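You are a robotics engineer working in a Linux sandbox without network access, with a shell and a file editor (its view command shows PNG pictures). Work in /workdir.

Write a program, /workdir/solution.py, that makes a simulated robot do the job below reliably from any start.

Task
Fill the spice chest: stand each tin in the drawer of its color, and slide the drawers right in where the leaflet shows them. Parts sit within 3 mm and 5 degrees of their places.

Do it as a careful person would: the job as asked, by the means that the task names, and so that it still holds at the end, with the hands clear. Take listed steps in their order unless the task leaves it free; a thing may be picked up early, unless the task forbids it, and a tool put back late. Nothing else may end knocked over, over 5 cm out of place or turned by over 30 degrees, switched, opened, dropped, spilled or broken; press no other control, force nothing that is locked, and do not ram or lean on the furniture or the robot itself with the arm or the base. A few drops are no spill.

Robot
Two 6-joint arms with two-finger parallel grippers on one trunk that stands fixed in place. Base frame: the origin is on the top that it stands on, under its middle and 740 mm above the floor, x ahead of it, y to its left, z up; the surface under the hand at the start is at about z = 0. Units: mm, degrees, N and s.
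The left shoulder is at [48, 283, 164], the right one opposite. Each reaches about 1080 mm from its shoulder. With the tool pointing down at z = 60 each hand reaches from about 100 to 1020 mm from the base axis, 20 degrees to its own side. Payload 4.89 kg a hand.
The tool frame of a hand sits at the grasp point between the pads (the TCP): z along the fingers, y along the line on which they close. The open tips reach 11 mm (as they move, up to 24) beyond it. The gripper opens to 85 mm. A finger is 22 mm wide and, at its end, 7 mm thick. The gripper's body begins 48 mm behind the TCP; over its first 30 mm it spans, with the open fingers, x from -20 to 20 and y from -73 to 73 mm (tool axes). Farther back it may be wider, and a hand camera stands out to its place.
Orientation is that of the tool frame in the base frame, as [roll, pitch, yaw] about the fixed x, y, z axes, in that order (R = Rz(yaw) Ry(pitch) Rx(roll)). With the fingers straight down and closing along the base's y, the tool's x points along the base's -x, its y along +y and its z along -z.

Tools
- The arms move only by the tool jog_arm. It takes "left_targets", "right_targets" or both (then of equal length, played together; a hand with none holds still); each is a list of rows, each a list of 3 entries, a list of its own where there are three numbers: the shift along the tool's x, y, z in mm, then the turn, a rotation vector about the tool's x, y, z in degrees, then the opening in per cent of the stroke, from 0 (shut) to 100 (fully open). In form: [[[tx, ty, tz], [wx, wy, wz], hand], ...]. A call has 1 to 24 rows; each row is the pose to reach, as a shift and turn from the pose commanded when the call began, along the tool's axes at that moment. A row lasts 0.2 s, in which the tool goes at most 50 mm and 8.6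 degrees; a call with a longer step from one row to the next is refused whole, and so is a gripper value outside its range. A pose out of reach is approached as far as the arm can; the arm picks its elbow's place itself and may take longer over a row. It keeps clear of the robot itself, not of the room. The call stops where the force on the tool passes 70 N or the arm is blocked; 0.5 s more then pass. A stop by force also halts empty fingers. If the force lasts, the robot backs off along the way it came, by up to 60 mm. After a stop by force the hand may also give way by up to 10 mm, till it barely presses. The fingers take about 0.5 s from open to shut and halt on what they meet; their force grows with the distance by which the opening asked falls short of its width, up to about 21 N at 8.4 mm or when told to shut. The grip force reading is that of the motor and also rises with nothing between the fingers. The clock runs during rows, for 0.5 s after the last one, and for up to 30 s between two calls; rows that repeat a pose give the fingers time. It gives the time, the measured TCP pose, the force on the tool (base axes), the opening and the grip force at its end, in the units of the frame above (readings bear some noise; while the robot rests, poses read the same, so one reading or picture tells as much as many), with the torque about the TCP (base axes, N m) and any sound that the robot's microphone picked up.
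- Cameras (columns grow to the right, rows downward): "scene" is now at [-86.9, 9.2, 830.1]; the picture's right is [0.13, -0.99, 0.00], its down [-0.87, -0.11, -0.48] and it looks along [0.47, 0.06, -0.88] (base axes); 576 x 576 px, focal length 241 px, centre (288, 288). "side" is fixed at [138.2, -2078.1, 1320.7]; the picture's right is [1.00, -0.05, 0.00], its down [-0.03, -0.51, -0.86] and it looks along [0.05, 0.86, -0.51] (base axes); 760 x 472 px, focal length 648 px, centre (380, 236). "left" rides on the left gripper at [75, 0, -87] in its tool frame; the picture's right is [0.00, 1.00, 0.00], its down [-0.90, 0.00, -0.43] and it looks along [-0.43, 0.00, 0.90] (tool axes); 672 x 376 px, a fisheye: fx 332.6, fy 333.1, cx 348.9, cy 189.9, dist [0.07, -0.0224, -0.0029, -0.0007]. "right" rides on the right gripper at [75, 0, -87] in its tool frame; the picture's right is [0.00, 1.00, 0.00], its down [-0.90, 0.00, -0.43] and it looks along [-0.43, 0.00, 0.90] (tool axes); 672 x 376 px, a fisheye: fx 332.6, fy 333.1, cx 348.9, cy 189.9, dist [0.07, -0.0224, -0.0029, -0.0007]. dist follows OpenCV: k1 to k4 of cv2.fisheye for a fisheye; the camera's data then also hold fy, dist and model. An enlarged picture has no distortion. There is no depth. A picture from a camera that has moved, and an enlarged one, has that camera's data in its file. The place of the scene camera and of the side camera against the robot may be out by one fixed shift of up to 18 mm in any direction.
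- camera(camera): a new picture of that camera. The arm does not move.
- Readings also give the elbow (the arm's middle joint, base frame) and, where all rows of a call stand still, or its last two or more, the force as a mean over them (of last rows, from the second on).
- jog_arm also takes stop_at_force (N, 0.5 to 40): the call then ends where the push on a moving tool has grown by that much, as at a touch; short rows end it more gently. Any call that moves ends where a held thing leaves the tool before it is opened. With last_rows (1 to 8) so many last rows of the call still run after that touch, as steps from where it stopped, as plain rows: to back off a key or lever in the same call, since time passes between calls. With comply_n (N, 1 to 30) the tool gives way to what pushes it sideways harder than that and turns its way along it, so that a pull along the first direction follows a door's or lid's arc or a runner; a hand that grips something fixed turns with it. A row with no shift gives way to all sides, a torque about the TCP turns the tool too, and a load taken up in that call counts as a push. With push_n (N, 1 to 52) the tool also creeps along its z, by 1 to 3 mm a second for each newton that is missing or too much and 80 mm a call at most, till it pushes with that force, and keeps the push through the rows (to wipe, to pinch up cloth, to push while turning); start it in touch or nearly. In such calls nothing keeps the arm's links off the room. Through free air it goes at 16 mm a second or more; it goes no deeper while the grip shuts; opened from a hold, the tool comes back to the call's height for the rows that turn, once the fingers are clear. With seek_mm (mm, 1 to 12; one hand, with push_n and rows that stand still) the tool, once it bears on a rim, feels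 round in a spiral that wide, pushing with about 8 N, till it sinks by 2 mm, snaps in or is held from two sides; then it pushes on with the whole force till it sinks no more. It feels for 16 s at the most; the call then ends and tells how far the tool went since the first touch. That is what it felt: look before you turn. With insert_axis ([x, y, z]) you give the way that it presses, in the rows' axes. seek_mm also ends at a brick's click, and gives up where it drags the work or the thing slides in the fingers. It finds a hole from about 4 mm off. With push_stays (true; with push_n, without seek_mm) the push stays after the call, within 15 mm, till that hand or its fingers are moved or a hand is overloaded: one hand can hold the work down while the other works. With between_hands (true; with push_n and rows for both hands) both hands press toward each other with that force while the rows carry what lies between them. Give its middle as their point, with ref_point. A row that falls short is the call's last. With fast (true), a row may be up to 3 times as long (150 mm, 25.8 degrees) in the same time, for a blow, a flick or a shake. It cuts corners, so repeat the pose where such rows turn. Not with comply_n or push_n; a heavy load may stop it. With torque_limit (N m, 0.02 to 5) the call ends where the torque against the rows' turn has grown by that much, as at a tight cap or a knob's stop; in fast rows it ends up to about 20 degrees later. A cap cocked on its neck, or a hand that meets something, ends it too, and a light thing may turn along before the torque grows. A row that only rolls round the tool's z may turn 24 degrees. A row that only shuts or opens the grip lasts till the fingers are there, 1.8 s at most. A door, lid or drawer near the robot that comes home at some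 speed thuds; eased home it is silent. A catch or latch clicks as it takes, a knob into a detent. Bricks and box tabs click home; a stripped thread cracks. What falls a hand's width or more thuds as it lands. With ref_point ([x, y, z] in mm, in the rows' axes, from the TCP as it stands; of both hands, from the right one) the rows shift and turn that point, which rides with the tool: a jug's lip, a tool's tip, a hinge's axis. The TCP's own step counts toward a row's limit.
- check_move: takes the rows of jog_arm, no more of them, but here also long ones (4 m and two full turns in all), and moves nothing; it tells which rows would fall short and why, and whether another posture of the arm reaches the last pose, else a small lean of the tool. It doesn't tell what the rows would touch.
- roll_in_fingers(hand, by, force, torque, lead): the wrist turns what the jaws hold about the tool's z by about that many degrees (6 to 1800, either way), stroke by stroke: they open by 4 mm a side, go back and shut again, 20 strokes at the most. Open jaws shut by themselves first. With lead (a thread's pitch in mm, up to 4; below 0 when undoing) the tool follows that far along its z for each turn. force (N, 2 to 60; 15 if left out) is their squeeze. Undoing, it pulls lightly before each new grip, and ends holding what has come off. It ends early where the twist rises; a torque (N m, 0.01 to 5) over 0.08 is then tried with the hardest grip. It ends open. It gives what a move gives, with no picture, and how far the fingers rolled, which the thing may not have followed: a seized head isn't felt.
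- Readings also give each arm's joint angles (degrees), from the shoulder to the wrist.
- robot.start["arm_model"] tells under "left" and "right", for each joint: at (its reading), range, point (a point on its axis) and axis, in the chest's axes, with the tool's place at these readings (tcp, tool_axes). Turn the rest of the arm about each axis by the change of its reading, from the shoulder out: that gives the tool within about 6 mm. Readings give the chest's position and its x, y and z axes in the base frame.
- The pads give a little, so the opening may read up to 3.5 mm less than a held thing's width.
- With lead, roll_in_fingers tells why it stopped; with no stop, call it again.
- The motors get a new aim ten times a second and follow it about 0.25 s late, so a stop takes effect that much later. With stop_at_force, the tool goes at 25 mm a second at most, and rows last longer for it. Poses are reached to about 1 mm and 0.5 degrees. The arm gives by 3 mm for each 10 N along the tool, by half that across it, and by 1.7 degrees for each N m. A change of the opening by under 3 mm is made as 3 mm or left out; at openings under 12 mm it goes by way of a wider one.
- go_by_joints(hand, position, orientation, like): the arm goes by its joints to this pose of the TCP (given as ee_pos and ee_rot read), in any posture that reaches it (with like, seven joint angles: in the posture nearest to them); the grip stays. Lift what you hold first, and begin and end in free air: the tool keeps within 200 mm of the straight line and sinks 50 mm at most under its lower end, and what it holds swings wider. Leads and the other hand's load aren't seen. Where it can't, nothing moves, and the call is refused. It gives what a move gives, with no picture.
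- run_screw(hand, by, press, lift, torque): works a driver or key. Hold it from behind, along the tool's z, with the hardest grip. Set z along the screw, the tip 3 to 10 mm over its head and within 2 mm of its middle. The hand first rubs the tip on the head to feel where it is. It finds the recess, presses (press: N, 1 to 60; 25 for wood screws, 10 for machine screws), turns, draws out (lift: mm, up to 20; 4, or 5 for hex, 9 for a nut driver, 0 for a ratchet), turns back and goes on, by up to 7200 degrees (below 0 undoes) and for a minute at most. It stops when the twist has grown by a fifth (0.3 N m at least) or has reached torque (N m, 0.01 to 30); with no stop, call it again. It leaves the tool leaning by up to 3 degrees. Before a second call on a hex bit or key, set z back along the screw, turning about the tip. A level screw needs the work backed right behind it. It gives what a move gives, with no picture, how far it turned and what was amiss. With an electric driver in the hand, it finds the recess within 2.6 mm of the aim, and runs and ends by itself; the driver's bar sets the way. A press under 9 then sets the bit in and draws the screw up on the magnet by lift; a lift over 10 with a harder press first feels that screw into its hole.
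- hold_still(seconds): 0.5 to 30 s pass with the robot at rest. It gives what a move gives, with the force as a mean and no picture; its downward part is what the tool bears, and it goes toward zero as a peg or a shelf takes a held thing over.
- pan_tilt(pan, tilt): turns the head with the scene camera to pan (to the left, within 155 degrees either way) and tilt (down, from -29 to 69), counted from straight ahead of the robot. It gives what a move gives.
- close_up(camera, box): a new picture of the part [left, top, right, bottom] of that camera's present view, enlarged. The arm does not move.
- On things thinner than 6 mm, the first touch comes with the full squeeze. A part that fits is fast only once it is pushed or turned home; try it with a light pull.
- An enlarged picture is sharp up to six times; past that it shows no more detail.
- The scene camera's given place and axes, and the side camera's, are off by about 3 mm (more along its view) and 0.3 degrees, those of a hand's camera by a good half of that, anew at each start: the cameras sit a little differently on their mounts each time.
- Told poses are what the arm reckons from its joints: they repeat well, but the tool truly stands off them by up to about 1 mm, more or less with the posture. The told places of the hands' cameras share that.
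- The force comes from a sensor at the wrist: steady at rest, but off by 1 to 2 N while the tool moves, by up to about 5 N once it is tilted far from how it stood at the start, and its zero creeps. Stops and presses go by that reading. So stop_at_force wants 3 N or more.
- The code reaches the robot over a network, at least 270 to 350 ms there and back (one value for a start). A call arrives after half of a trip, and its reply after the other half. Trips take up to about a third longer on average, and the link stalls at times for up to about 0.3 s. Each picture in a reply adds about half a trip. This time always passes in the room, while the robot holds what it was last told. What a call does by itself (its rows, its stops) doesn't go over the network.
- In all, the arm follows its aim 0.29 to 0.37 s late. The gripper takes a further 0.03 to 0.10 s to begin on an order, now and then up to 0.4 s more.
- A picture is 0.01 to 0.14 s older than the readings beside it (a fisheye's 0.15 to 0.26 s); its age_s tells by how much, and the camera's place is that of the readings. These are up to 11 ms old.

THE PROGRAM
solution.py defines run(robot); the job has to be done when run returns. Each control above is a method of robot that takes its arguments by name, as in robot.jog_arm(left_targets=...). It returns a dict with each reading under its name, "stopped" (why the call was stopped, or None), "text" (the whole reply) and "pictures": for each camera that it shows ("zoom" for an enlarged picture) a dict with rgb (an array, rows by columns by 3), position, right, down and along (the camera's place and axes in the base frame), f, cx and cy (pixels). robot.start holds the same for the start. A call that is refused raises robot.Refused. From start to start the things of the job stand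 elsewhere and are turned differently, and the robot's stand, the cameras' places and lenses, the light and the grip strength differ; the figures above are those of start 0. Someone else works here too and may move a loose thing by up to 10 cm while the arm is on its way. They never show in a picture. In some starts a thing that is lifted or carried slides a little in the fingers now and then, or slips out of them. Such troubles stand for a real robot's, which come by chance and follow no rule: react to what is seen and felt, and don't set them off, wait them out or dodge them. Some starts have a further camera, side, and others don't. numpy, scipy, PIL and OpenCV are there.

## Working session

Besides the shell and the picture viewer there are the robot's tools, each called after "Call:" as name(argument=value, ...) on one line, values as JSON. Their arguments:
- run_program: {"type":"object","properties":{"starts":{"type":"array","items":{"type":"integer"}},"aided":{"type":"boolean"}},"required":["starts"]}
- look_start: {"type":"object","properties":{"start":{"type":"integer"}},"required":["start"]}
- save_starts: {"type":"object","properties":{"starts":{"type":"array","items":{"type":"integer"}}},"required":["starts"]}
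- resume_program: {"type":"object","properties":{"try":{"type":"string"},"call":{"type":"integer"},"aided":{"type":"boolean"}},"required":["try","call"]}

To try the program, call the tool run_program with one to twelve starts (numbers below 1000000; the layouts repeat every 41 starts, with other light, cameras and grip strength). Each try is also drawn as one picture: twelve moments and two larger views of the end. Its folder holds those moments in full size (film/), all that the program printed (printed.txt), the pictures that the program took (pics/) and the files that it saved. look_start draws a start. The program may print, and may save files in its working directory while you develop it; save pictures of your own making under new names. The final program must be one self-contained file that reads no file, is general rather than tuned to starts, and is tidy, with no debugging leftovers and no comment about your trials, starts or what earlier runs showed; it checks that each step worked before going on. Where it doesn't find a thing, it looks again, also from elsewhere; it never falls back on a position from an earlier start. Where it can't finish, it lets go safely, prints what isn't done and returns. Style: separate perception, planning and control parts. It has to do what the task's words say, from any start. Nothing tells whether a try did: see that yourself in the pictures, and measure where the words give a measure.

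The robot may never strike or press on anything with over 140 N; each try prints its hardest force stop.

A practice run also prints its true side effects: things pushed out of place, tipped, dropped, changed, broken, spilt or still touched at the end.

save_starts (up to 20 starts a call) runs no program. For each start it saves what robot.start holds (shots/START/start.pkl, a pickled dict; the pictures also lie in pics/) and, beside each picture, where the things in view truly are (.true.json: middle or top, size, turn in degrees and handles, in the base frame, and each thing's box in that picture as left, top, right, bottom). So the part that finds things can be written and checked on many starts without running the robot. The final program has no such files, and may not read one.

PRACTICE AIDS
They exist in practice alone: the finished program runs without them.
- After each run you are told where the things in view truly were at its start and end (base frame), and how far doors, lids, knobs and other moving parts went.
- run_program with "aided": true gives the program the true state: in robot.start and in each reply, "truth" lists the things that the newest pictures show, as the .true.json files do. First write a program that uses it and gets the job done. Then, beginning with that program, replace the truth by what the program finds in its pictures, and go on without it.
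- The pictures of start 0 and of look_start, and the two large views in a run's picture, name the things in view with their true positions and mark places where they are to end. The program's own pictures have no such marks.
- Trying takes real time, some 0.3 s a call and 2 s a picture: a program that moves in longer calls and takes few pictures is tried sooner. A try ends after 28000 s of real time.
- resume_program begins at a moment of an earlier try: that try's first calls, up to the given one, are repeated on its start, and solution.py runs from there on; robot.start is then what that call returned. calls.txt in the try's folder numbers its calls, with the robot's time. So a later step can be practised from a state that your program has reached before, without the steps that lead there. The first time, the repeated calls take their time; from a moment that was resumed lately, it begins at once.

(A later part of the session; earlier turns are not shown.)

Call:
run_program(starts=[8,16,17,20,21,22,23,24,26,27,28,29], aided=true)

```text
start 8: the program ran to its end; ended at 672 s after 308 calls; force stops 0; side effects: none; picture: runs/017_start8/film.png
truly, at the start (base frame, mm): red spice drawer middle [210.0, -100.0, 43.0], turned -94.0 degrees; cinnamon tin middle [321.0, 378.0, 36.0], turned 102.0 degrees; yellow spice drawer middle [142.0, 227.0, 29.0], turned -158.0 degrees; ginger tin middle [369.0, -160.0, 36.0], turned -90.0 degrees; blue spice drawer middle [258.0, -233.0, 43.0], turned -155.0 degrees; cloves tin middle [299.0, 256.0, 36.0], turned 77.0 degrees; green spice drawer middle [160.0, 2.0, 35.0], turned -2.0 degrees; nutmeg tin middle [206.0, 387.0, 36.0], turned -102.0 degrees; cream spice drawer middle [248.0, 130.0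, 43.0], turned -169.0 degrees; allspice tin middle [389.0, -80.0, 36.0], turned -90.0 degrees; spice chest leaflet middle [640.0, -175.0, 133.0], turned -90.0 degrees; spice chest middle [409.0, 100.0, 107.0], turned -90.0 degrees; birch pastry board middle [349.0, 100.0, 7.0], turned -90.0 degrees
truly, at the end (base frame, mm): red spice drawer middle [391.0, 163.0, 71.0], turned -90.0 degrees; cinnamon tin middle [399.0, 162.0, 68.0], turned 89.0 degrees; yellow spice drawer middle [391.0, 99.0, 71.0], turned -90.0 degrees; ginger tin middle [400.0, 98.0, 68.0], turned -90.0 degrees; blue spice drawer middle [391.0, 36.0, 71.0], turned -90.0 degrees; cloves tin middle [399.0, 35.0, 68.0], turned 90.0 degrees; green spice drawer middle [431.0, 131.0, 134.0], turned -90.0 degrees; nutmeg tin middle [440.0, 132.0, 131.0], turned 91.0 degrees; cream spice drawer middle [431.0, 67.0, 134.0], turned -90.0 degrees; allspice tin middle [441.0, 67.0, 131.0], turned -90.0 degrees; spice chest middle [409.0, 100.0, 107.0], turned -90.0 degrees; birch pastry board middle [349.0, 100.0, 7.0], turned -90.0 degrees
All five drawers are filled and in.

start 16: the program ran to its end; ended at 763 s after 345 calls; force stops 0; side effects: none; picture: runs/017_start16/film.png
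truly, at the start (base frame, mm): red spice drawer middle [271.0, -182.0, 43.0], turned 57.0 degrees; cinnamon tin middle [327.0, 300.0, 36.0], turned 8.0 degrees; yellow spice drawer middle [166.0, 256.0, 37.0], turned -11.0 degrees; ginger tin middle [404.0, -263.0, 36.0], turned -120.0 degrees; blue spice drawer middle [262.0, -330.0, 43.0], turned 62.0 degrees; cloves tin middle [405.0, 229.0, 36.0], turned -26.0 degrees; green spice drawer middle [194.0, -35.0, 43.0], turned 48.0 degrees; nutmeg tin middle [259.0, 280.0, 36.0], turned -90.0 degrees; cream spice drawer middle [155.0, 108.0, 36.0], turned -143.0 degrees; allspice tin middle [389.0, -180.0, 36.0], turned -90.0 degrees; spice chest leaflet middle [647.0, -311.0, 133.0], turned -91.0 degrees; spice chest middle [409.0, 0.0, 107.0], turned -90.0 degrees; birch pastry board middle [349.0, 0.0, 7.0], turned -90.0 degrees
truly, at the end (base frame, mm): red spice drawer middle [391.0, 63.0, 71.0], turned -90.0 degrees; cinnamon tin middle [399.0, 61.0, 68.0], turned -89.0 degrees; yellow spice drawer middle [391.0, -1.0, 71.0], turned -90.0 degrees; ginger tin middle [400.0, -1.0, 68.0], turned -89.0 degrees; blue spice drawer middle [391.0, -65.0, 71.0], turned -90.0 degrees; cloves tin middle [398.0, -65.0, 68.0], turned -89.0 degrees; green spice drawer middle [431.0, 31.0, 134.0], turned -90.0 degrees; nutmeg tin middle [440.0, 31.0, 131.0], turned 90.0 degrees; cream spice drawer middle [431.0, -33.0, 134.0], turned -90.0 degrees; allspice tin middle [439.0, -33.0, 131.0], turned -90.0 degrees; spice chest middle [409.0, 0.0, 107.0], turned -90.0 degrees; birch pastry board middle [349.0, 0.0, 7.0], turned -90.0 degrees
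All five drawers are filled and in.

start 17: the program ran to its end; ended at 943 s after 425 calls; force stops 0; side effects: none; picture: runs/017_start17/film.png
truly, at the start (base frame, mm): red spice drawer middle [211.0, -191.0, 43.0], turned 86.0 degrees; cinnamon tin middle [365.0, 267.0, 36.0], turned -157.0 degrees; yellow spice drawer middle [148.0, 206.0, 29.0], turned 71.0 degrees; ginger tin middle [347.0, -254.0, 36.0], turned -68.0 degrees; blue spice drawer middle [155.0, -280.0, 36.0], turned -123.0 degrees; cloves tin middle [340.0, 188.0, 36.0], turned 54.0 degrees; green spice drawer middle [159.0, -21.0, 35.0], turned 178.0 degrees; nutmeg tin middle [196.0, 343.0, 36.0], turned 172.0 degrees; cream spice drawer middle [166.0, 82.0, 38.0], turned 112.0 degrees; allspice tin middle [389.0, -180.0, 36.0], turned -90.0 degrees; spice chest middle [409.0, 0.0, 107.0], turned -90.0 degrees; spice chest leaflet middle [639.0, -256.0, 133.0], turned -89.0 degrees; birch pastry board middle [349.0, 0.0, 7.0], turned -90.0 degrees
truly, at the end (base frame, mm): red spice drawer middle [391.0, 63.0, 71.0], turned -90.0 degrees; cinnamon tin middle [400.0, 63.0, 68.0], turned -90.0 degrees; yellow spice drawer middle [391.0, -1.0, 71.0], turned -90.0 degrees; ginger tin middle [400.0, -2.0, 68.0], turned -90.0 degrees; blue spice drawer middle [391.0, -64.0, 71.0], turned -90.0 degrees; cloves tin middle [400.0, -64.0, 68.0], turned 90.0 degrees; green spice drawer middle [431.0, 31.0, 134.0], turned -90.0 degrees; nutmeg tin middle [441.0, 30.0, 131.0], turned -90.0 degrees; cream spice drawer middle [431.0, -33.0, 134.0], turned -90.0 degrees; allspice tin middle [440.0, -33.0, 131.0], turned -90.0 degrees; spice chest middle [409.0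, 0.0, 107.0], turned -90.0 degrees; birch pastry board middle [349.0, 0.0, 7.0], turned -90.0 degrees
Yellow drawer: the yellow drawer slipped out of the fingers.
Green tin: the green tin slipped out of the fingers.
Cream tin: the cream tin did not come down as far as it should.
Cream drawer: the cream drawer slipped out of the fingers.
All five drawers are filled and in.

start 20: the program ran to its end; ended at 771 s after 346 calls; force stops 0; side effects: none; picture: runs/017_start20/film.png
truly, at the start (base frame, mm): red spice drawer middle [155.0, -34.0, 34.0], turned 180.0 degrees; cinnamon tin middle [348.0, 432.0, 36.0], turned -45.0 degrees; yellow spice drawer middle [246.0, 340.0, 43.0], turned -90.0 degrees; ginger tin middle [381.0, -128.0, 36.0], turned -46.0 degrees; blue spice drawer middle [248.0, -189.0, 43.0], turned 142.0 degrees; cloves tin middle [346.0, 320.0, 36.0], turned 58.0 degrees; green spice drawer middle [254.0, 54.0, 43.0], turned -149.0 degrees; nutmeg tin middle [228.0, 450.0, 36.0], turned -125.0 degrees; cream spice drawer middle [153.0, 248.0, 29.0], turned -167.0 degrees; allspice tin middle [389.0, -30.0, 36.0], turned -90.0 degrees; spice chest leaflet middle [626.0, -196.0, 133.0], turned -90.0 degrees; spice chest middle [409.0, 150.0, 107.0], turned -90.0 degrees; birch pastry board middle [349.0, 150.0, 7.0], turned -90.0 degrees
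truly, at the end (base frame, mm): red spice drawer middle [391.0, 212.0, 71.0], turned -90.0 degrees; cinnamon tin middle [399.0, 212.0, 68.0], turned -90.0 degrees; yellow spice drawer middle [391.0, 149.0, 71.0], turned -90.0 degrees; ginger tin middle [400.0, 149.0, 68.0], turned -91.0 degrees; blue spice drawer middle [391.0, 86.0, 71.0], turned -90.0 degrees; cloves tin middle [400.0, 86.0, 68.0], turned 89.0 degrees; green spice drawer middle [431.0, 181.0, 134.0], turned -90.0 degrees; nutmeg tin middle [440.0, 180.0, 131.0], turned -90.0 degrees; cream spice drawer middle [431.0, 117.0, 134.0], turned -90.0 degrees; spice chest middle [409.0, 150.0, 107.0], turned -90.0 degrees; birch pastry board middle [349.0, 150.0, 7.0], turned -90.0 degrees
truly, parts that move: red gift box left inner wall turns from 90 (shut) to 0 (open) degrees: 0 at the start, 0 to 0 on the way, 0 at the end
Green tin: the arm was stopped on its way: the arm fell short.
Green tin: the arm was stopped on its way: the arm fell short.
Green tin: the arm was stopped on its way: the arm fell short.
Green tin: the arm was stopped on its way: the arm fell short.
Green tin: there is no free way for the arm.
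Green tin: there is no free way for the arm.
Green tin: the arm was stopped on its way: the arm fell short.
Green tin: the fingers met something on their way down to the green tin.
Green tin: there is no free way for the arm.
Green tin: there is no free way for the arm.
Green tin: the fingers met something on their way down to the green tin.
Green tin: the arm was stopped on its way: the arm fell short.
All five drawers are filled and in.

start 21: the program ran to its end; ended at 727 s after 342 calls; force stops 0; side effects: none; picture: runs/017_start21/film.png
truly, at the start (base frame, mm): red spice drawer middle [221.0, -55.0, 43.0], turned -168.0 degrees; cinnamon tin middle [349.0, 360.0, 36.0], turned -90.0 degrees; yellow spice drawer middle [165.0, 327.0, 37.0], turned -26.0 degrees; ginger tin middle [339.0, -159.0, 36.0], turned 152.0 degrees; blue spice drawer middle [157.0, -221.0, 36.0], turned -14.0 degrees; cloves tin middle [337.0, 295.0, 36.0], turned 86.0 degrees; green spice drawer middle [197.0, 54.0, 43.0], turned -71.0 degrees; nutmeg tin middle [195.0, 436.0, 36.0], turned -139.0 degrees; cream spice drawer middle [279.0, 180.0, 43.0], turned -14.0 degrees; allspice tin middle [389.0, -80.0, 36.0], turned -90.0 degrees; spice chest leaflet middle [640.0, -145.0, 133.0], turned -89.0 degrees; spice chest middle [409.0, 100.0, 107.0], turned -90.0 degrees
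truly, at the end (base frame, mm): red spice drawer middle [391.0, 163.0, 71.0], turned -90.0 degrees; cinnamon tin middle [400.0, 164.0, 68.0], turned -89.0 degrees; yellow spice drawer middle [391.0, 100.0, 71.0], turned -90.0 degrees; ginger tin middle [400.0, 100.0, 68.0], turned 90.0 degrees; blue spice drawer middle [391.0, 35.0, 71.0], turned -90.0 degrees; cloves tin middle [400.0, 36.0, 68.0], turned 90.0 degrees; green spice drawer middle [431.0, 131.0, 134.0], turned -90.0 degrees; nutmeg tin middle [440.0, 130.0, 131.0], turned -91.0 degrees; cream spice drawer middle [431.0, 68.0, 134.0], turned -90.0 degrees; allspice tin middle [440.0, 68.0, 131.0], turned -90.0 degrees; spice chest middle [409.0, 100.0, 107.0], turned -90.0 degrees; birch pastry board middle [349.0, 100.0, 7.0], turned -90.0 degrees
truly, parts that move: red gift box left inner wall turns from 90 (shut) to 0 (open) degrees: 0 at the start, 0 to 0 on the way, 0 at the end
All five drawers are filled and in.

start 22: the program ran to its end; ended at 836 s after 372 calls; force stops 0; side effects: none; picture: runs/017_start22/film.png
truly, at the start (base frame, mm): red spice drawer middle [174.0, -132.0, 40.0], turned 136.0 degrees; cinnamon tin middle [349.0, 393.0, 36.0], turned 6.0 degrees; yellow spice drawer middle [148.0, 286.0, 35.0], turned -111.0 degrees; ginger tin middle [386.0, -168.0, 36.0], turned 171.0 degrees; blue spice drawer middle [279.0, -254.0, 43.0], turned -122.0 degrees; cloves tin middle [347.0, 266.0, 36.0], turned -64.0 degrees; green spice drawer middle [231.0, 48.0, 43.0], turned 103.0 degrees; nutmeg tin middle [228.0, 406.0, 36.0], turned -70.0 degrees; cream spice drawer middle [199.0, 146.0, 43.0], turned 79.0 degrees; allspice tin middle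 [370.0, -105.0, 36.0], turned -91.0 degrees; spice chest leaflet middle [646.0, -207.0, 133.0], turned -92.0 degrees; spice chest middle [409.0, 100.0, 107.0], turned -90.0 degrees; birch pastry board middle [349.0, 100.0, 7.0], turned -90.0 degrees
truly, at the end (base frame, mm): red spice drawer middle [391.0, 162.0, 71.0], turned -90.0 degrees; cinnamon tin middle [400.0, 163.0, 68.0], turned 90.0 degrees; yellow spice drawer middle [391.0, 99.0, 71.0], turned -90.0 degrees; ginger tin middle [400.0, 100.0, 68.0], turned -90.0 degrees; blue spice drawer middle [391.0, 35.0, 71.0], turned -90.0 degrees; cloves tin middle [400.0, 36.0, 68.0], turned -91.0 degrees; green spice drawer middle [431.0, 131.0, 134.0], turned -90.0 degrees; nutmeg tin middle [440.0, 132.0, 131.0], turned -90.0 degrees; cream spice drawer middle [431.0, 67.0, 134.0], turned -90.0 degrees; allspice tin middle [441.0, 67.0, 131.0], turned 90.0 degrees; spice chest middle [410.0, 100.0, 107.0], turned -90.0 degrees; birch pastry board middle [349.0, 100.0, 7.0], turned -90.0 degrees
truly, parts that move: red gift box left inner wall turns from 90 (shut) to 0 (open) degrees: 0 at the start, 0 to 0 on the way, 0 at the end
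Green drawer: the green drawer slipped out of the fingers.
Blue drawer: the blue drawer slipped out of the fingers.
Blue tin: the blue tin slipped out of the fingers.
Green tin: the green tin slipped out of the fingers.
Cream drawer: the cream drawer slipped out of the fingers.
All five drawers are filled and in.

start 23: the program ran to its end; ended at 793 s after 363 calls; force stops 0; side effects: none; picture: runs/017_start23/film.png
truly, at the start (base frame, mm): red spice drawer middle [158.0, -8.0, 36.0], turned -153.0 degrees; cinnamon tin middle [370.0, 486.0, 36.0], turned 158.0 degrees; yellow spice drawer middle [237.0, 381.0, 43.0], turned -91.0 degrees; ginger tin middle [332.0, -118.0, 36.0], turned 131.0 degrees; blue spice drawer middle [196.0, -150.0, 43.0], turned -180.0 degrees; cloves tin middle [376.0, 377.0, 36.0], turned 17.0 degrees; green spice drawer middle [143.0, 105.0, 34.0], turned -53.0 degrees; nutmeg tin middle [269.0, 478.0, 36.0], turned 174.0 degrees; cream spice drawer middle [259.0, 263.0, 43.0], turned 80.0 degrees; allspice tin middle [389.0, -30.0, 36.0], turned -90.0 degrees; spice chest middle [409.0, 150.0, 107.0], turned -90.0 degrees; birch pastry board middle [349.0, 150.0, 7.0], turned -90.0 degrees; spice chest leaflet middle [644.0, -149.0, 133.0], turned -88.0 degrees
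truly, at the end (base frame, mm): red spice drawer middle [391.0, 212.0, 71.0], turned -90.0 degrees; cinnamon tin middle [399.0, 212.0, 68.0], turned 90.0 degrees; yellow spice drawer middle [391.0, 149.0, 71.0], turned -90.0 degrees; ginger tin middle [400.0, 148.0, 68.0], turned 90.0 degrees; blue spice drawer middle [391.0, 86.0, 71.0], turned -90.0 degrees; cloves tin middle [399.0, 85.0, 68.0], turned 90.0 degrees; green spice drawer middle [431.0, 181.0, 134.0], turned -90.0 degrees; nutmeg tin middle [440.0, 181.0, 131.0], turned 89.0 degrees; cream spice drawer middle [431.0, 118.0, 134.0], turned -90.0 degrees; allspice tin middle [440.0, 118.0, 131.0], turned -91.0 degrees; spice chest middle [409.0, 150.0, 107.0], turned -90.0 degrees; birch pastry board middle [349.0, 150.0, 7.0], turned -90.0 degrees
All five drawers are filled and in.

start 24: the program ran to its end; ended at 650 s after 307 calls; force stops 0; side effects: none; picture: runs/017_start24/film.png
truly, at the start (base frame, mm): red spice drawer middle [241.0, -88.0, 43.0], turned -120.0 degrees; cinnamon tin middle [309.0, 364.0, 36.0], turned -91.0 degrees; yellow spice drawer middle [246.0, 290.0, 43.0], turned -90.0 degrees; ginger tin middle [346.0, -143.0, 36.0], turned -147.0 degrees; blue spice drawer middle [162.0, -244.0, 38.0], turned -52.0 degrees; cloves tin middle [367.0, 258.0, 36.0], turned 90.0 degrees; green spice drawer middle [264.0, 8.0, 43.0], turned -86.0 degrees; nutmeg tin middle [251.0, 431.0, 36.0], turned 40.0 degrees; cream spice drawer middle [274.0, 140.0, 43.0], turned -161.0 degrees; allspice tin middle [406.0, -58.0, 36.0], turned 34.0 degrees; spice chest middle [409.0, 100.0, 107.0], turned -90.0 degrees; spice chest leaflet middle [630.0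, -239.0, 133.0], turned -90.0 degrees; birch pastry board middle [349.0, 100.0, 7.0], turned -90.0 degrees
truly, at the end (base frame, mm): red spice drawer middle [391.0, 163.0, 71.0], turned -90.0 degrees; cinnamon tin middle [398.0, 163.0, 68.0], turned -90.0 degrees; yellow spice drawer middle [391.0, 100.0, 71.0], turned -90.0 degrees; ginger tin middle [400.0, 99.0, 68.0], turned -91.0 degrees; blue spice drawer middle [391.0, 36.0, 71.0], turned -90.0 degrees; cloves tin middle [401.0, 37.0, 68.0], turned 89.0 degrees; green spice drawer middle [431.0, 131.0, 134.0], turned -90.0 degrees; nutmeg tin middle [440.0, 130.0, 131.0], turned 90.0 degrees; cream spice drawer middle [431.0, 68.0, 134.0], turned -90.0 degrees; allspice tin middle [441.0, 67.0, 131.0], turned 90.0 degrees; spice chest middle [409.0, 100.0, 107.0], turned -90.0 degrees; birch pastry board middle [349.0, 100.0, 7.0], turned -90.0 degrees
truly, parts that move: red gift box left inner wall turns from 90 (shut) to 0 (open) degrees: 0 at the start, 0 to 0 on the way, 0 at the end
Green tin: the green tin slipped out of the fingers.
All five drawers are filled and in.

start 26: the program ran to its end; ended at 948 s after 416 calls; force stops 0; side effects: none; picture: runs/017_start26/film.png
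truly, at the start (base frame, mm): red spice drawer middle [246.0, -90.0, 43.0], turned -90.0 degrees; cinnamon tin middle [339.0, 379.0, 36.0], turned 29.0 degrees; yellow spice drawer middle [273.0, 274.0, 43.0], turned 92.0 degrees; ginger tin middle [405.0, -149.0, 36.0], turned -57.0 degrees; blue spice drawer middle [209.0, -282.0, 43.0], turned 145.0 degrees; cloves tin middle [379.0, 280.0, 36.0], turned -90.0 degrees; green spice drawer middle [157.0, 29.0, 29.0], turned -172.0 degrees; nutmeg tin middle [247.0, 410.0, 36.0], turned 119.0 degrees; cream spice drawer middle [190.0, 162.0, 43.0], turned 60.0 degrees; allspice tin middle [416.0, -70.0, 36.0], turned -30.0 degrees; spice chest leaflet middle [629.0, -143.0, 133.0], turned -88.0 degrees; spice chest middle [409.0, 100.0, 107.0], turned -90.0 degrees; birch pastry board middle [349.0, 100.0, 7.0], turned -90.0 degrees
truly, at the end (base frame, mm): red spice drawer middle [391.0, 163.0, 71.0], turned -90.0 degrees; cinnamon tin middle [399.0, 164.0, 68.0], turned 89.0 degrees; yellow spice drawer middle [391.0, 100.0, 71.0], turned -90.0 degrees; ginger tin middle [400.0, 100.0, 68.0], turned 90.0 degrees; blue spice drawer middle [391.0, 37.0, 71.0], turned -90.0 degrees; cloves tin middle [400.0, 37.0, 68.0], turned -90.0 degrees; green spice drawer middle [431.0, 131.0, 134.0], turned -90.0 degrees; nutmeg tin middle [441.0, 130.0, 131.0], turned -90.0 degrees; cream spice drawer middle [431.0, 68.0, 134.0], turned -90.0 degrees; allspice tin middle [440.0, 69.0, 131.0], turned -91.0 degrees; spice chest middle [409.0, 100.0, 107.0], turned -90.0 degrees; birch pastry board middle [349.0, 100.0, 7.0], turned -90.0 degrees
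truly, parts that move: red gift box left inner wall turns from 90 (shut) to 0 (open) degrees: 0 at the start, 0 to 0 on the way, 0 at the end
Red drawer: the red drawer slipped out of the fingers.
Green tin: the green tin slipped out of the fingers.
All five drawers are filled and in.

start 27: the program ran to its end; ended at 915 s after 405 calls; force stops 0; side effects: none; picture: runs/017_start27/film.png
truly, at the start (base frame, mm): red spice drawer middle [147.0, -185.0, 29.0], turned 13.0 degrees; cinnamon tin middle [366.0, 283.0, 36.0], turned -4.0 degrees; yellow spice drawer middle [143.0, 182.0, 29.0], turned 80.0 degrees; ginger tin middle [369.0, -260.0, 36.0], turned -90.0 degrees; blue spice drawer middle [174.0, -323.0, 39.0], turned -74.0 degrees; cloves tin middle [349.0, 187.0, 36.0], turned -80.0 degrees; green spice drawer middle [145.0, -20.0, 29.0], turned 103.0 degrees; nutmeg tin middle [197.0, 310.0, 36.0], turned 101.0 degrees; cream spice drawer middle [265.0, 96.0, 43.0], turned 5.0 degrees; allspice tin middle [385.0, -167.0, 36.0], turned -2.0 degrees; spice chest leaflet middle [624.0, -325.0, 133.0], turned -91.0 degrees; spice chest middle [409.0, 0.0, 107.0], turned -90.0 degrees; birch pastry board middle [349.0, 0.0, 7.0], turned -90.0 degrees
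truly, at the end (base frame, mm): red spice drawer middle [391.0, 63.0, 71.0], turned -90.0 degrees; cinnamon tin middle [400.0, 62.0, 68.0], turned -90.0 degrees; yellow spice drawer middle [391.0, -1.0, 71.0], turned -90.0 degrees; ginger tin middle [399.0, -2.0, 68.0], turned -91.0 degrees; blue spice drawer middle [391.0, -64.0, 71.0], turned -90.0 degrees; cloves tin middle [399.0, -64.0, 68.0], turned -90.0 degrees; green spice drawer middle [431.0, 31.0, 134.0], turned -90.0 degrees; nutmeg tin middle [441.0, 30.0, 131.0], turned -89.0 degrees; cream spice drawer middle [431.0, -33.0, 134.0], turned -90.0 degrees; allspice tin middle [440.0, -33.0, 131.0], turned -91.0 degrees; spice chest middle [409.0, 0.0, 107.0], turned -90.0 degrees; birch pastry board middle [349.0, 0.0, 7.0], turned -90.0 degrees
truly, parts that move: red gift box left inner wall turns from 90 (shut) to 0 (open) degrees: 0 at the start, 0 to 0 on the way, 0 at the end
All five drawers are filled and in.

start 28: the program ran to its end; ended at 646 s after 237 calls; force stops 13, the hardest at 138 N; side effects: none; picture: runs/017_start28/film.png
truly, at the start (base frame, mm): red spice drawer middle [173.0, -121.0, 43.0], turned 10.0 degrees; cinnamon tin middle [307.0, 396.0, 36.0], turned -172.0 degrees; yellow spice drawer middle [146.0, 287.0, 43.0], turned -155.0 degrees; ginger tin middle [306.0, -149.0, 36.0], turned 138.0 degrees; blue spice drawer middle [217.0, -251.0, 43.0], turned -59.0 degrees; cloves tin middle [329.0, 280.0, 36.0], turned -90.0 degrees; green spice drawer middle [139.0, -6.0, 43.0], turned 111.0 degrees; nutmeg tin middle [224.0, 396.0, 36.0], turned 131.0 degrees; cream spice drawer middle [219.0, 141.0, 43.0], turned 9.0 degrees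; allspice tin middle [339.0, -80.0, 36.0], turned -90.0 degrees; spice chest leaflet middle [587.0, -226.0, 133.0], turned -86.0 degrees; spice chest middle [359.0, 100.0, 107.0], turned -90.0 degrees; birch pastry board middle [299.0, 100.0, 7.0], turned -90.0 degrees
truly, at the end (base frame, mm): red spice drawer middle [173.0, -121.0, 43.0], turned 10.0 degrees; cinnamon tin middle [307.0, 396.0, 36.0], turned -172.0 degrees; yellow spice drawer middle [146.0, 287.0, 43.0], turned -155.0 degrees; ginger tin middle [306.0, -149.0, 36.0], turned 138.0 degrees; blue spice drawer middle [217.0, -251.0, 43.0], turned -59.0 degrees; cloves tin middle [329.0, 280.0, 36.0], turned -90.0 degrees; green spice drawer middle [139.0, -6.0, 43.0], turned 111.0 degrees; nutmeg tin middle [224.0, 396.0, 36.0], turned 131.0 degrees; cream spice drawer middle [303.0, 679.0, 29.0], turned -116.0 degrees; allspice tin middle [339.0, -80.0, 36.0], turned -90.0 degrees; spice chest middle [359.0, 100.0, 107.0], turned -90.0 degrees; birch pastry board middle [299.0, 100.0, 7.0], turned -90.0 degrees
tool passed its limit at 70 N (the readings are from after the stop); the commanded pose is now the measured one.
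Cream drawer: the arm was stopped on its way: stopped in row 3 (left hand): the force on the tool passed its limit at 70 N (the readings are from after the stop); the commanded pose is now the measured one.
Cream drawer: the arm was stopped on its way: stopped in row 3 (left hand): the force on the tool passed its limit at 70 N (the readings are from after the stop); the commanded pose is now the measured one.
Cream drawer: the arm was stopped on its way: stopped in row 3 (left hand): the force on the tool passed its limit at 70 N (the readings are from after the stop); the commanded pose is now the measured one.
Cream drawer: the arm was stopped on its way: stopped in row 3 (left hand): the force on the tool passed its limit at 70 N (the readings are from after the stop); the commanded pose is now the measured one.
Cream drawer: the arm was stopped on its way: stopped in row 3 (left hand): the force on the tool passed its limit at 70 N (the readings are from after the stop); the commanded pose is now the measured one.
Cream drawer: the arm was stopped on its way: stopped in row 3 (left hand): the force on the tool passed its limit at 70 N (the readings are from after the stop); the commanded pose is now the measured one.
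Cream drawer: the arm was stopped on its way: stopped in row 3 (left hand): the force on the tool passed its limit at 70 N (the readings are from after the stop); the commanded pose is now the measured one.
Cream drawer: the arm was stopped on its way: stopped in row 2 (left hand): the force on the tool passed its limit at 70 N (the readings are from after the stop); the commanded pose is now the measured one.
Cream drawer: the arm was stopped on its way: stopped in row 3 (left hand): the force on the tool passed its limit at 70 N (the readings are from after the stop); the commanded pose is now the measured one.
Cream drawer: the arm was stopped on its way: stopped in row 2 (left hand): the force on the tool passed its limit at 70 N (the readings are from after the stop); the commanded pose is now the measured one.
Cream drawer: the cream drawer slipped out of the fingers.
Looking: the arm was stopped on its way: the arm fell short.
The cream drawer was not found.
The cream tin was not found.
No way was found to go on with the cream drawer.
Gave up: there is no free way for the arm.
Not done: red, yellow, blue, green, cream.

start 29: the program ran to its end; ended at 753 s after 328 calls; force stops 0; side effects: none; picture: runs/017_start29/film.png
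truly, at the start (base frame, mm): red spice drawer middle [154.0, -90.0, 36.0], turned -35.0 degrees; cinnamon tin middle [359.0, 377.0, 36.0], turned 156.0 degrees; yellow spice drawer middle [242.0, 298.0, 43.0], turned 127.0 degrees; ginger tin middle [401.0, -154.0, 36.0], turned -58.0 degrees; blue spice drawer middle [174.0, -211.0, 39.0], turned -74.0 degrees; cloves tin middle [344.0, 262.0, 36.0], turned -155.0 degrees; green spice drawer middle [264.0, 54.0, 43.0], turned -33.0 degrees; nutmeg tin middle [201.0, 413.0, 36.0], turned -109.0 degrees; cream spice drawer middle [164.0, 186.0, 37.0], turned 164.0 degrees; allspice tin middle [389.0, -80.0, 36.0], turned -90.0 degrees; spice chest middle [409.0, 100.0, 107.0], turned -90.0 degrees; spice chest leaflet middle [638.0, -217.0, 133.0], turned -86.0 degrees; birch pastry board middle [349.0, 100.0, 7.0], turned -90.0 degrees
truly, at the end (base frame, mm): red spice drawer middle [391.0, 163.0, 71.0], turned -90.0 degrees; cinnamon tin middle [399.0, 163.0, 68.0], turned 90.0 degrees; yellow spice drawer middle [391.0, 100.0, 71.0], turned -90.0 degrees; ginger tin middle [401.0, 100.0, 68.0], turned 90.0 degrees; blue spice drawer middle [391.0, 36.0, 71.0], turned -90.0 degrees; cloves tin middle [399.0, 36.0, 68.0], turned -91.0 degrees; green spice drawer middle [431.0, 131.0, 134.0], turned -90.0 degrees; nutmeg tin middle [440.0, 130.0, 131.0], turned -90.0 degrees; cream spice drawer middle [431.0, 68.0, 134.0], turned -90.0 degrees; allspice tin middle [441.0, 67.0, 131.0], turned -91.0 degrees; spice chest middle [409.0, 100.0, 107.0], turned -90.0 degrees; birch pastry board middle [349.0, 100.0, 7.0], turned -90.0 degrees
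All five drawers are filled and in.
```

```bash
cd /workdir; cat lg.sh; ./lg.sh 017_start28 1 10000 | cut -c1-190 | head -120
```

```text
#!/bin/bash
# lg.sh run from to  (call numbers)
f=$(ls -d /workdir/runs/$1 /workdir/runs/$1* 2>/dev/null | head -1)/log.txt
awk -F'[][|]' -v a=$2 -v b=$3 '$2>=a && $2<=b' $f | sed "s/{'stop_at_force': \([0-9.]*\)}/f\1/; s/STOP stopped in row \([0-9]*\).*/STOP\1/; s/  */ /g; s/, /,/g" | cut -c1-150
[1|2] jog r 7 [229.7,-161.7,325.5] err [-0.3,-0.7,0.3] 0.1 op 85.1 F [-0.1,0.5,0.2] 
[2|5] jog l 9 [229.9,296.8,346.0] err [-0.1,0.7,0.0] 0.1 op 85.1 F [-0.1,-0.7,0.1] 
[3|9] jog l 12 [0.7,190.4,714.8] err [0.7,0.4,-0.2] 0.4 op 85.1 F [-0.4,0.5,-0.5] 
[4|10] jog r 3 [214.7,-180.0,351.9] err [-0.3,0.0,-0.1] 0.1 op 85.1 F [-0.3,0.8,0.8] 
[6|13] jog r 6 [214.7,-19.7,351.7] err [-0.3,0.3,-0.3] 0.1 op 85.1 F [0.1,0.5,0.1] 
[8|16] jog r 6 [215.6,140.3,352.0] err [0.6,0.3,0.0] 0.3 op 85.1 F [0.2,0.3,0.4] 
[10|19] jog r 7 [214.6,329.6,351.7] err [-0.4,-0.4,-0.3] 0.2 op 85.1 F [-0.5,0.3,0.6] 
[11|19] LOOK #0 5.1s held=None
[11|19] chest q-1.00 [294.0,556.0,107.0] err [-65.0,456.3,-0.0] yaw -89.9 tilt 0.0/0
[11|19] red drawer LOST q-1.00 
[11|19] yellow drawer q-1.00 [146.0,287.0,43.0] err [0.1,-0.0,-0.5] yaw -0.1 tilt 0.0/0
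[11|19] blue drawer LOST q-1.00 
[11|19] green drawer LOST q-1.00 
[11|19] cream drawer q-1.00 [219.0,141.0,43.0] err [0.0,-0.3,-0.5] yaw -0.2 tilt 0.0/0
[11|19] red tin q-1.00 [307.0,396.0,36.0] err [0.3,-0.4,0.0] yaw 0.8 tilt 0.0/0
[11|19] yellow tin LOST q-1.00 
[11|19] blue tin q-1.00 [329.0,280.0,36.0] err [0.3,-0.4,-0.0] yaw 0.6 tilt 0.0/0
[11|19] green tin q-1.00 [225.0,396.0,36.0] err [0.5,0.2,-0.0] yaw -0.4 tilt 0.0/0
[11|19] cream tin LOST q-1.00 
[12|30] jog r 18 [-1.3,-190.4,713.2] err [-1.3,-0.4,-1.8] 0.4 op 85.1 F [-0.2,0.1,0.2] 
[13|34] jog l 12 [213.7,299.5,351.6] err [-1.3,-0.5,-0.4] 0.2 op 85.1 F [-0.5,0.0,0.4] 
[15|36] jog l 6 [214.7,139.9,352.2] err [-0.3,-0.1,0.2] 0.3 op 85.1 F [-0.8,0.4,-0.1] 
[17|39] jog l 6 [215.5,-19.8,352.0] err [0.5,0.2,0.0] 0.3 op 85.1 F [-0.7,0.3,0.2] 
[19|42] jog l 7 [216.2,-210.1,352.9] err [1.2,-0.1,0.9] 0.4 op 85.1 F [-0.7,0.5,-0.7] 
[20|42] LOOK #1 18.7s held=None
[20|42] red drawer LOST q-1.00 
[20|42] yellow drawer q0.74 [149.0,288.0,43.0] d [2.8,1.4,-0.0] 0.2 err [2.9,1.4,-0.5] yaw -0.3 tilt 0.0/0
[20|42] blue drawer LOST q-1.00 
[20|42] green drawer LOST q-1.00 
[20|42] yellow tin LOST q-1.00 
[20|42] cream tin LOST q-1.00 
[21|66] jog l 16 [-0.4,191.5,714.4] err [-0.4,1.5,-0.6] 0.5 op 85.1 F [-1.0,-0.2,-0.6] 
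[22|70] jog r 14 [300.9,-180.0,270.3] err [0.9,0.0,0.3] 0.3 op 85.1 F [0.6,0.5,0.6] 
[24|73] jog r 6 [300.0,-19.7,270.5] err [0.0,0.3,0.5] 0.4 op 85.1 F [0.4,0.3,0.5] 
[26|76] jog r 6 [299.0,139.8,270.4] err [-1.0,-0.2,0.4] 0.3 op 85.1 F [-0.2,-0.2,0.6] 
[28|79] jog r 7 [300.3,329.7,270.5] err [0.3,-0.3,0.5] 0.4 op 85.1 F [-0.2,0.0,0.9] 
[29|79] LOOK #2 1.8s held=None
[29|79] red drawer LOST q-1.00 
[29|79] yellow drawer q0.91 [146.0,287.0,43.0] d [-2.6,-1.5,-0.0] 0.2 err [0.3,-0.1,-0.5] yaw -0.1 tilt 0.0/0
[29|79] blue drawer LOST q-1.00 
[29|79] green drawer LOST q-1.00 
[29|79] yellow tin LOST q-1.00 
[29|79] cream tin LOST q-1.00 
[30|87] jog r 22 [-1.9,-191.4,711.0] err [-1.9,-1.4,-4.0] 0.5 op 85.1 F [-0.1,-0.1,0.4] 
[31|90] jog l 13 [170.1,300.7,281.1] err [0.1,0.7,1.1] 0.3 op 85.1 F [-1.2,-0.3,0.3] 
[33|93] jog l 6 [170.3,140.7,279.7] err [0.3,0.7,-0.3] 0.2 op 85.1 F [-1.1,0.5,-0.1] 
[35|96] jog l 6 [170.5,-19.9,280.2] err [0.5,0.1,0.2] 0.1 op 85.1 F [-0.8,0.8,-0.2] 
[37|99] jog l 7 [169.9,-210.6,281.6] err [-0.1,-0.6,1.6] 0.2 op 85.1 F [-0.8,0.0,-0.1] 
[38|99] LOOK #3 16.1s held=None
[38|99] red drawer LOST q-1.00 
[38|99] blue drawer LOST q-1.00 
[38|99] green drawer LOST q-1.00 
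[38|99] yellow tin LOST q-1.00 
[38|99] cream tin LOST q-1.00 
[38|99] PRINT The red drawer was not found.
[38|99] PRINT The blue drawer was not found.
[38|99] PRINT The green drawer was not found.
[38|99] PRINT The yellow tin was not found.
[38|99] PRINT The cream tin was not found.
[39|119] jog l 14 [215.7,300.2,350.6] err [0.7,0.2,-1.4] 0.3 op 85.1 F [-0.8,-0.2,-0.8] 
[41|122] jog l 6 [214.8,139.5,352.0] err [-0.2,-0.5,0.0] 0.3 op 85.1 F [-0.3,0.3,-0.1] 
[43|125] jog l 6 [214.3,-19.9,352.1] err [-0.7,0.1,0.1] 0.4 op 85.1 F [-0.6,0.0,0.4] 
[45|128] jog l 7 [215.8,-209.8,351.5] err [0.8,0.2,-0.5] 0.2 op 85.1 F [-0.8,0.3,-0.4] 
[46|128] LOOK #4 15.4s held=None
[46|128] red drawer LOST q-1.00 
[46|128] yellow drawer q0.74 [149.0,288.0,43.0] d [2.9,1.5,-0.0] 0.4 err [3.2,1.4,-0.5] yaw -0.5 tilt 0.0/0
[46|128] blue drawer LOST q-1.00 
[46|128] green drawer LOST q-1.00 
[46|128] yellow tin LOST q-1.00 
[46|128] blue tin q0.76 [334.0,280.0,36.0] d [4.2,0.2,0.0] 0.7 err [4.5,-0.2,-0.0] yaw -0.0 tilt 0.0/0
[46|128] green tin q0.69 [228.0,398.0,36.0] d [4.0,2.0,-0.0] 1.2 err [4.5,2.2,-0.0] yaw -1.5 tilt 0.0/0
[46|128] cream tin LOST q-1.00 
[47|148] jog l 16 [0.1,191.3,714.7] err [0.1,1.3,-0.3] 0.2 op 85.1 F [-0.4,-0.4,-0.8] 
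[48|151] jog r 12 [214.4,-178.8,352.3] err [-0.6,1.2,0.3] 0.2 op 85.1 F [0.3,0.6,0.6] 
[50|154] jog r 6 [214.8,-19.6,352.0] err [-0.2,0.4,0.0] 0.1 op 85.1 F [0.0,0.8,0.6] 
[52|157] jog r 6 [214.0,139.8,352.1] err [-1.0,-0.2,0.1] 0.1 op 85.1 F [0.1,-0.7,0.8] 
[54|160] jog r 7 [214.3,329.8,351.9] err [-0.7,-0.2,-0.1] 0.6 op 85.1 F [0.5,-0.2,1.0] 
[55|160] LOOK #5 2.4s held=None
[55|160] red drawer LOST q-1.00 
[55|160] yellow drawer q0.85 [146.0,287.0,43.0] d [-2.7,-1.5,-0.0] 0.3 err [0.5,-0.1,-0.5] yaw -0.2 tilt 0.0/0
[55|160] blue drawer LOST q-1.00 
[55|160] green drawer LOST q-1.00 
[55|160] yellow tin LOST q-1.00 
[55|160] cream tin LOST q-1.00 
[56|168] jog r 18 [0.6,-189.5,716.7] err [0.6,0.5,1.7] 0.2 op 85.1 F [0.5,0.4,0.6] 
[57|172] jog l 15 [300.0,300.5,270.4] err [0.0,0.5,0.4] 0.4 op 85.1 F [-1.2,-0.5,0.3] 
[59|175] jog l 6 [300.0,139.6,270.0] err [0.0,-0.4,0.0] 0.3 op 85.1 F [-1.5,-0.2,-0.1] 
[61|178] jog l 6 [299.8,-20.2,269.4] err [-0.2,-0.2,-0.6] 0.3 op 85.1 F [-0.7,0.2,-0.2] 
[63|180] jog l 7 [301.2,-209.7,270.5] err [1.2,0.3,0.5] 0.4 op 85.1 F [-0.8,0.2,0.3] 
[64|180] LOOK #6 6.1s held=None
[64|180] red drawer LOST q-1.00 
[64|180] blue drawer LOST q-1.00 
[64|180] green drawer LOST q-1.00 
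[64|180] yellow tin LOST q-1.00 
[64|180] cream tin q-1.00 [222.0,154.0,44.0] err [-117.3,233.7,8.0] yaw -79.3 tilt 54.6/0
[65|192] jog l 20 [-0.0,190.8,714.3] err [-0.0,0.8,-0.7] 0.4 op 85.1 F [-0.5,0.0,0.0] 
[66|196] jog r 13 [169.0,-179.4,279.4] err [-1.0,0.6,-0.6] 0.3 op 85.1 F [0.0,0.3,0.7] 
[68|199] jog r 6 [169.7,-20.0,279.2] err [-0.3,0.0,-0.8] 0.2 op 85.1 F [-0.2,-0.2,0.9] 
[70|201] jog r 6 [170.4,139.8,280.6] err [0.4,-0.2,0.6] 0.4 op 85.1 F [0.0,-0.2,1.1] 
[72|204] jog r 7 [171.1,330.0,280.2] err [1.1,0.0,0.2] 0.2 op 85.1 F [0.2,0.0,1.4] 
[73|204] LOOK #7 1.0s held=None
[73|204] red drawer LOST q-1.00 
[73|204] blue drawer LOST q-1.00 
[73|204] green drawer LOST q-1.00 
[73|204] yellow tin LOST q-1.00 
[73|204] green tin q0.77 [224.0,396.0,36.0] d [-4.2,-2.1,0.0] 1.2 err [0.3,0.1,-0.0] yaw -0.3 tilt 0.0/0
[73|204] cream tin q0.61 [222.0,157.0,18.0] d [0.1,3.3,-26.1] 51.0 err [-117.2,237.1,-18.2] yaw -83.0 tilt 4.5/0
[73|204] PRINT The red drawer was not found.
[73|204] PRINT No way was found to go on with the red drawer.
[74|210] jog r 14 [211.8,-180.0,351.8] err [-3.2,0.0,-0.2] 0.4 op 85.1 F [0.3,0.9,1.1] 
[76|212] jog r 6 [215.1,-20.2,351.8] err [0.1,-0.2,-0.2] 0.1 op 85.1 F [0.6,0.0,0.6] 
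[78|215] jog r 6 [215.1,139.5,352.7] err [0.1,-0.5,0.7] 0.1 op 85.1 F [-0.1,-0.5,0.8] 
[80|218] jog r 7 [214.9,330.2,351.7] err [-0.1,0.2,-0.3] 0.1 op 85.1 F [-0.1,-0.1,0.5] 
[81|218] LOOK #8 1.2s held=None
[81|218] red drawer LOST q-1.00 
[81|218] blue drawer LOST q-1.00 
[81|218] green drawer LOST q-1.00 
[81|218] yellow tin LOST q-1.00 
[82|225] jog r 18 [-2.9,-189.8,713.9] err [-2.9,0.2,-1.1] 0.3 op 85.1 F [0.8,0.2,0.7] 
[83|228] jog l 12 [214.9,299.6,352.7] err [-0.1,-0.4,0.7] 0.5 op 85.1 F [-0.4,0.4,0.9] 
```

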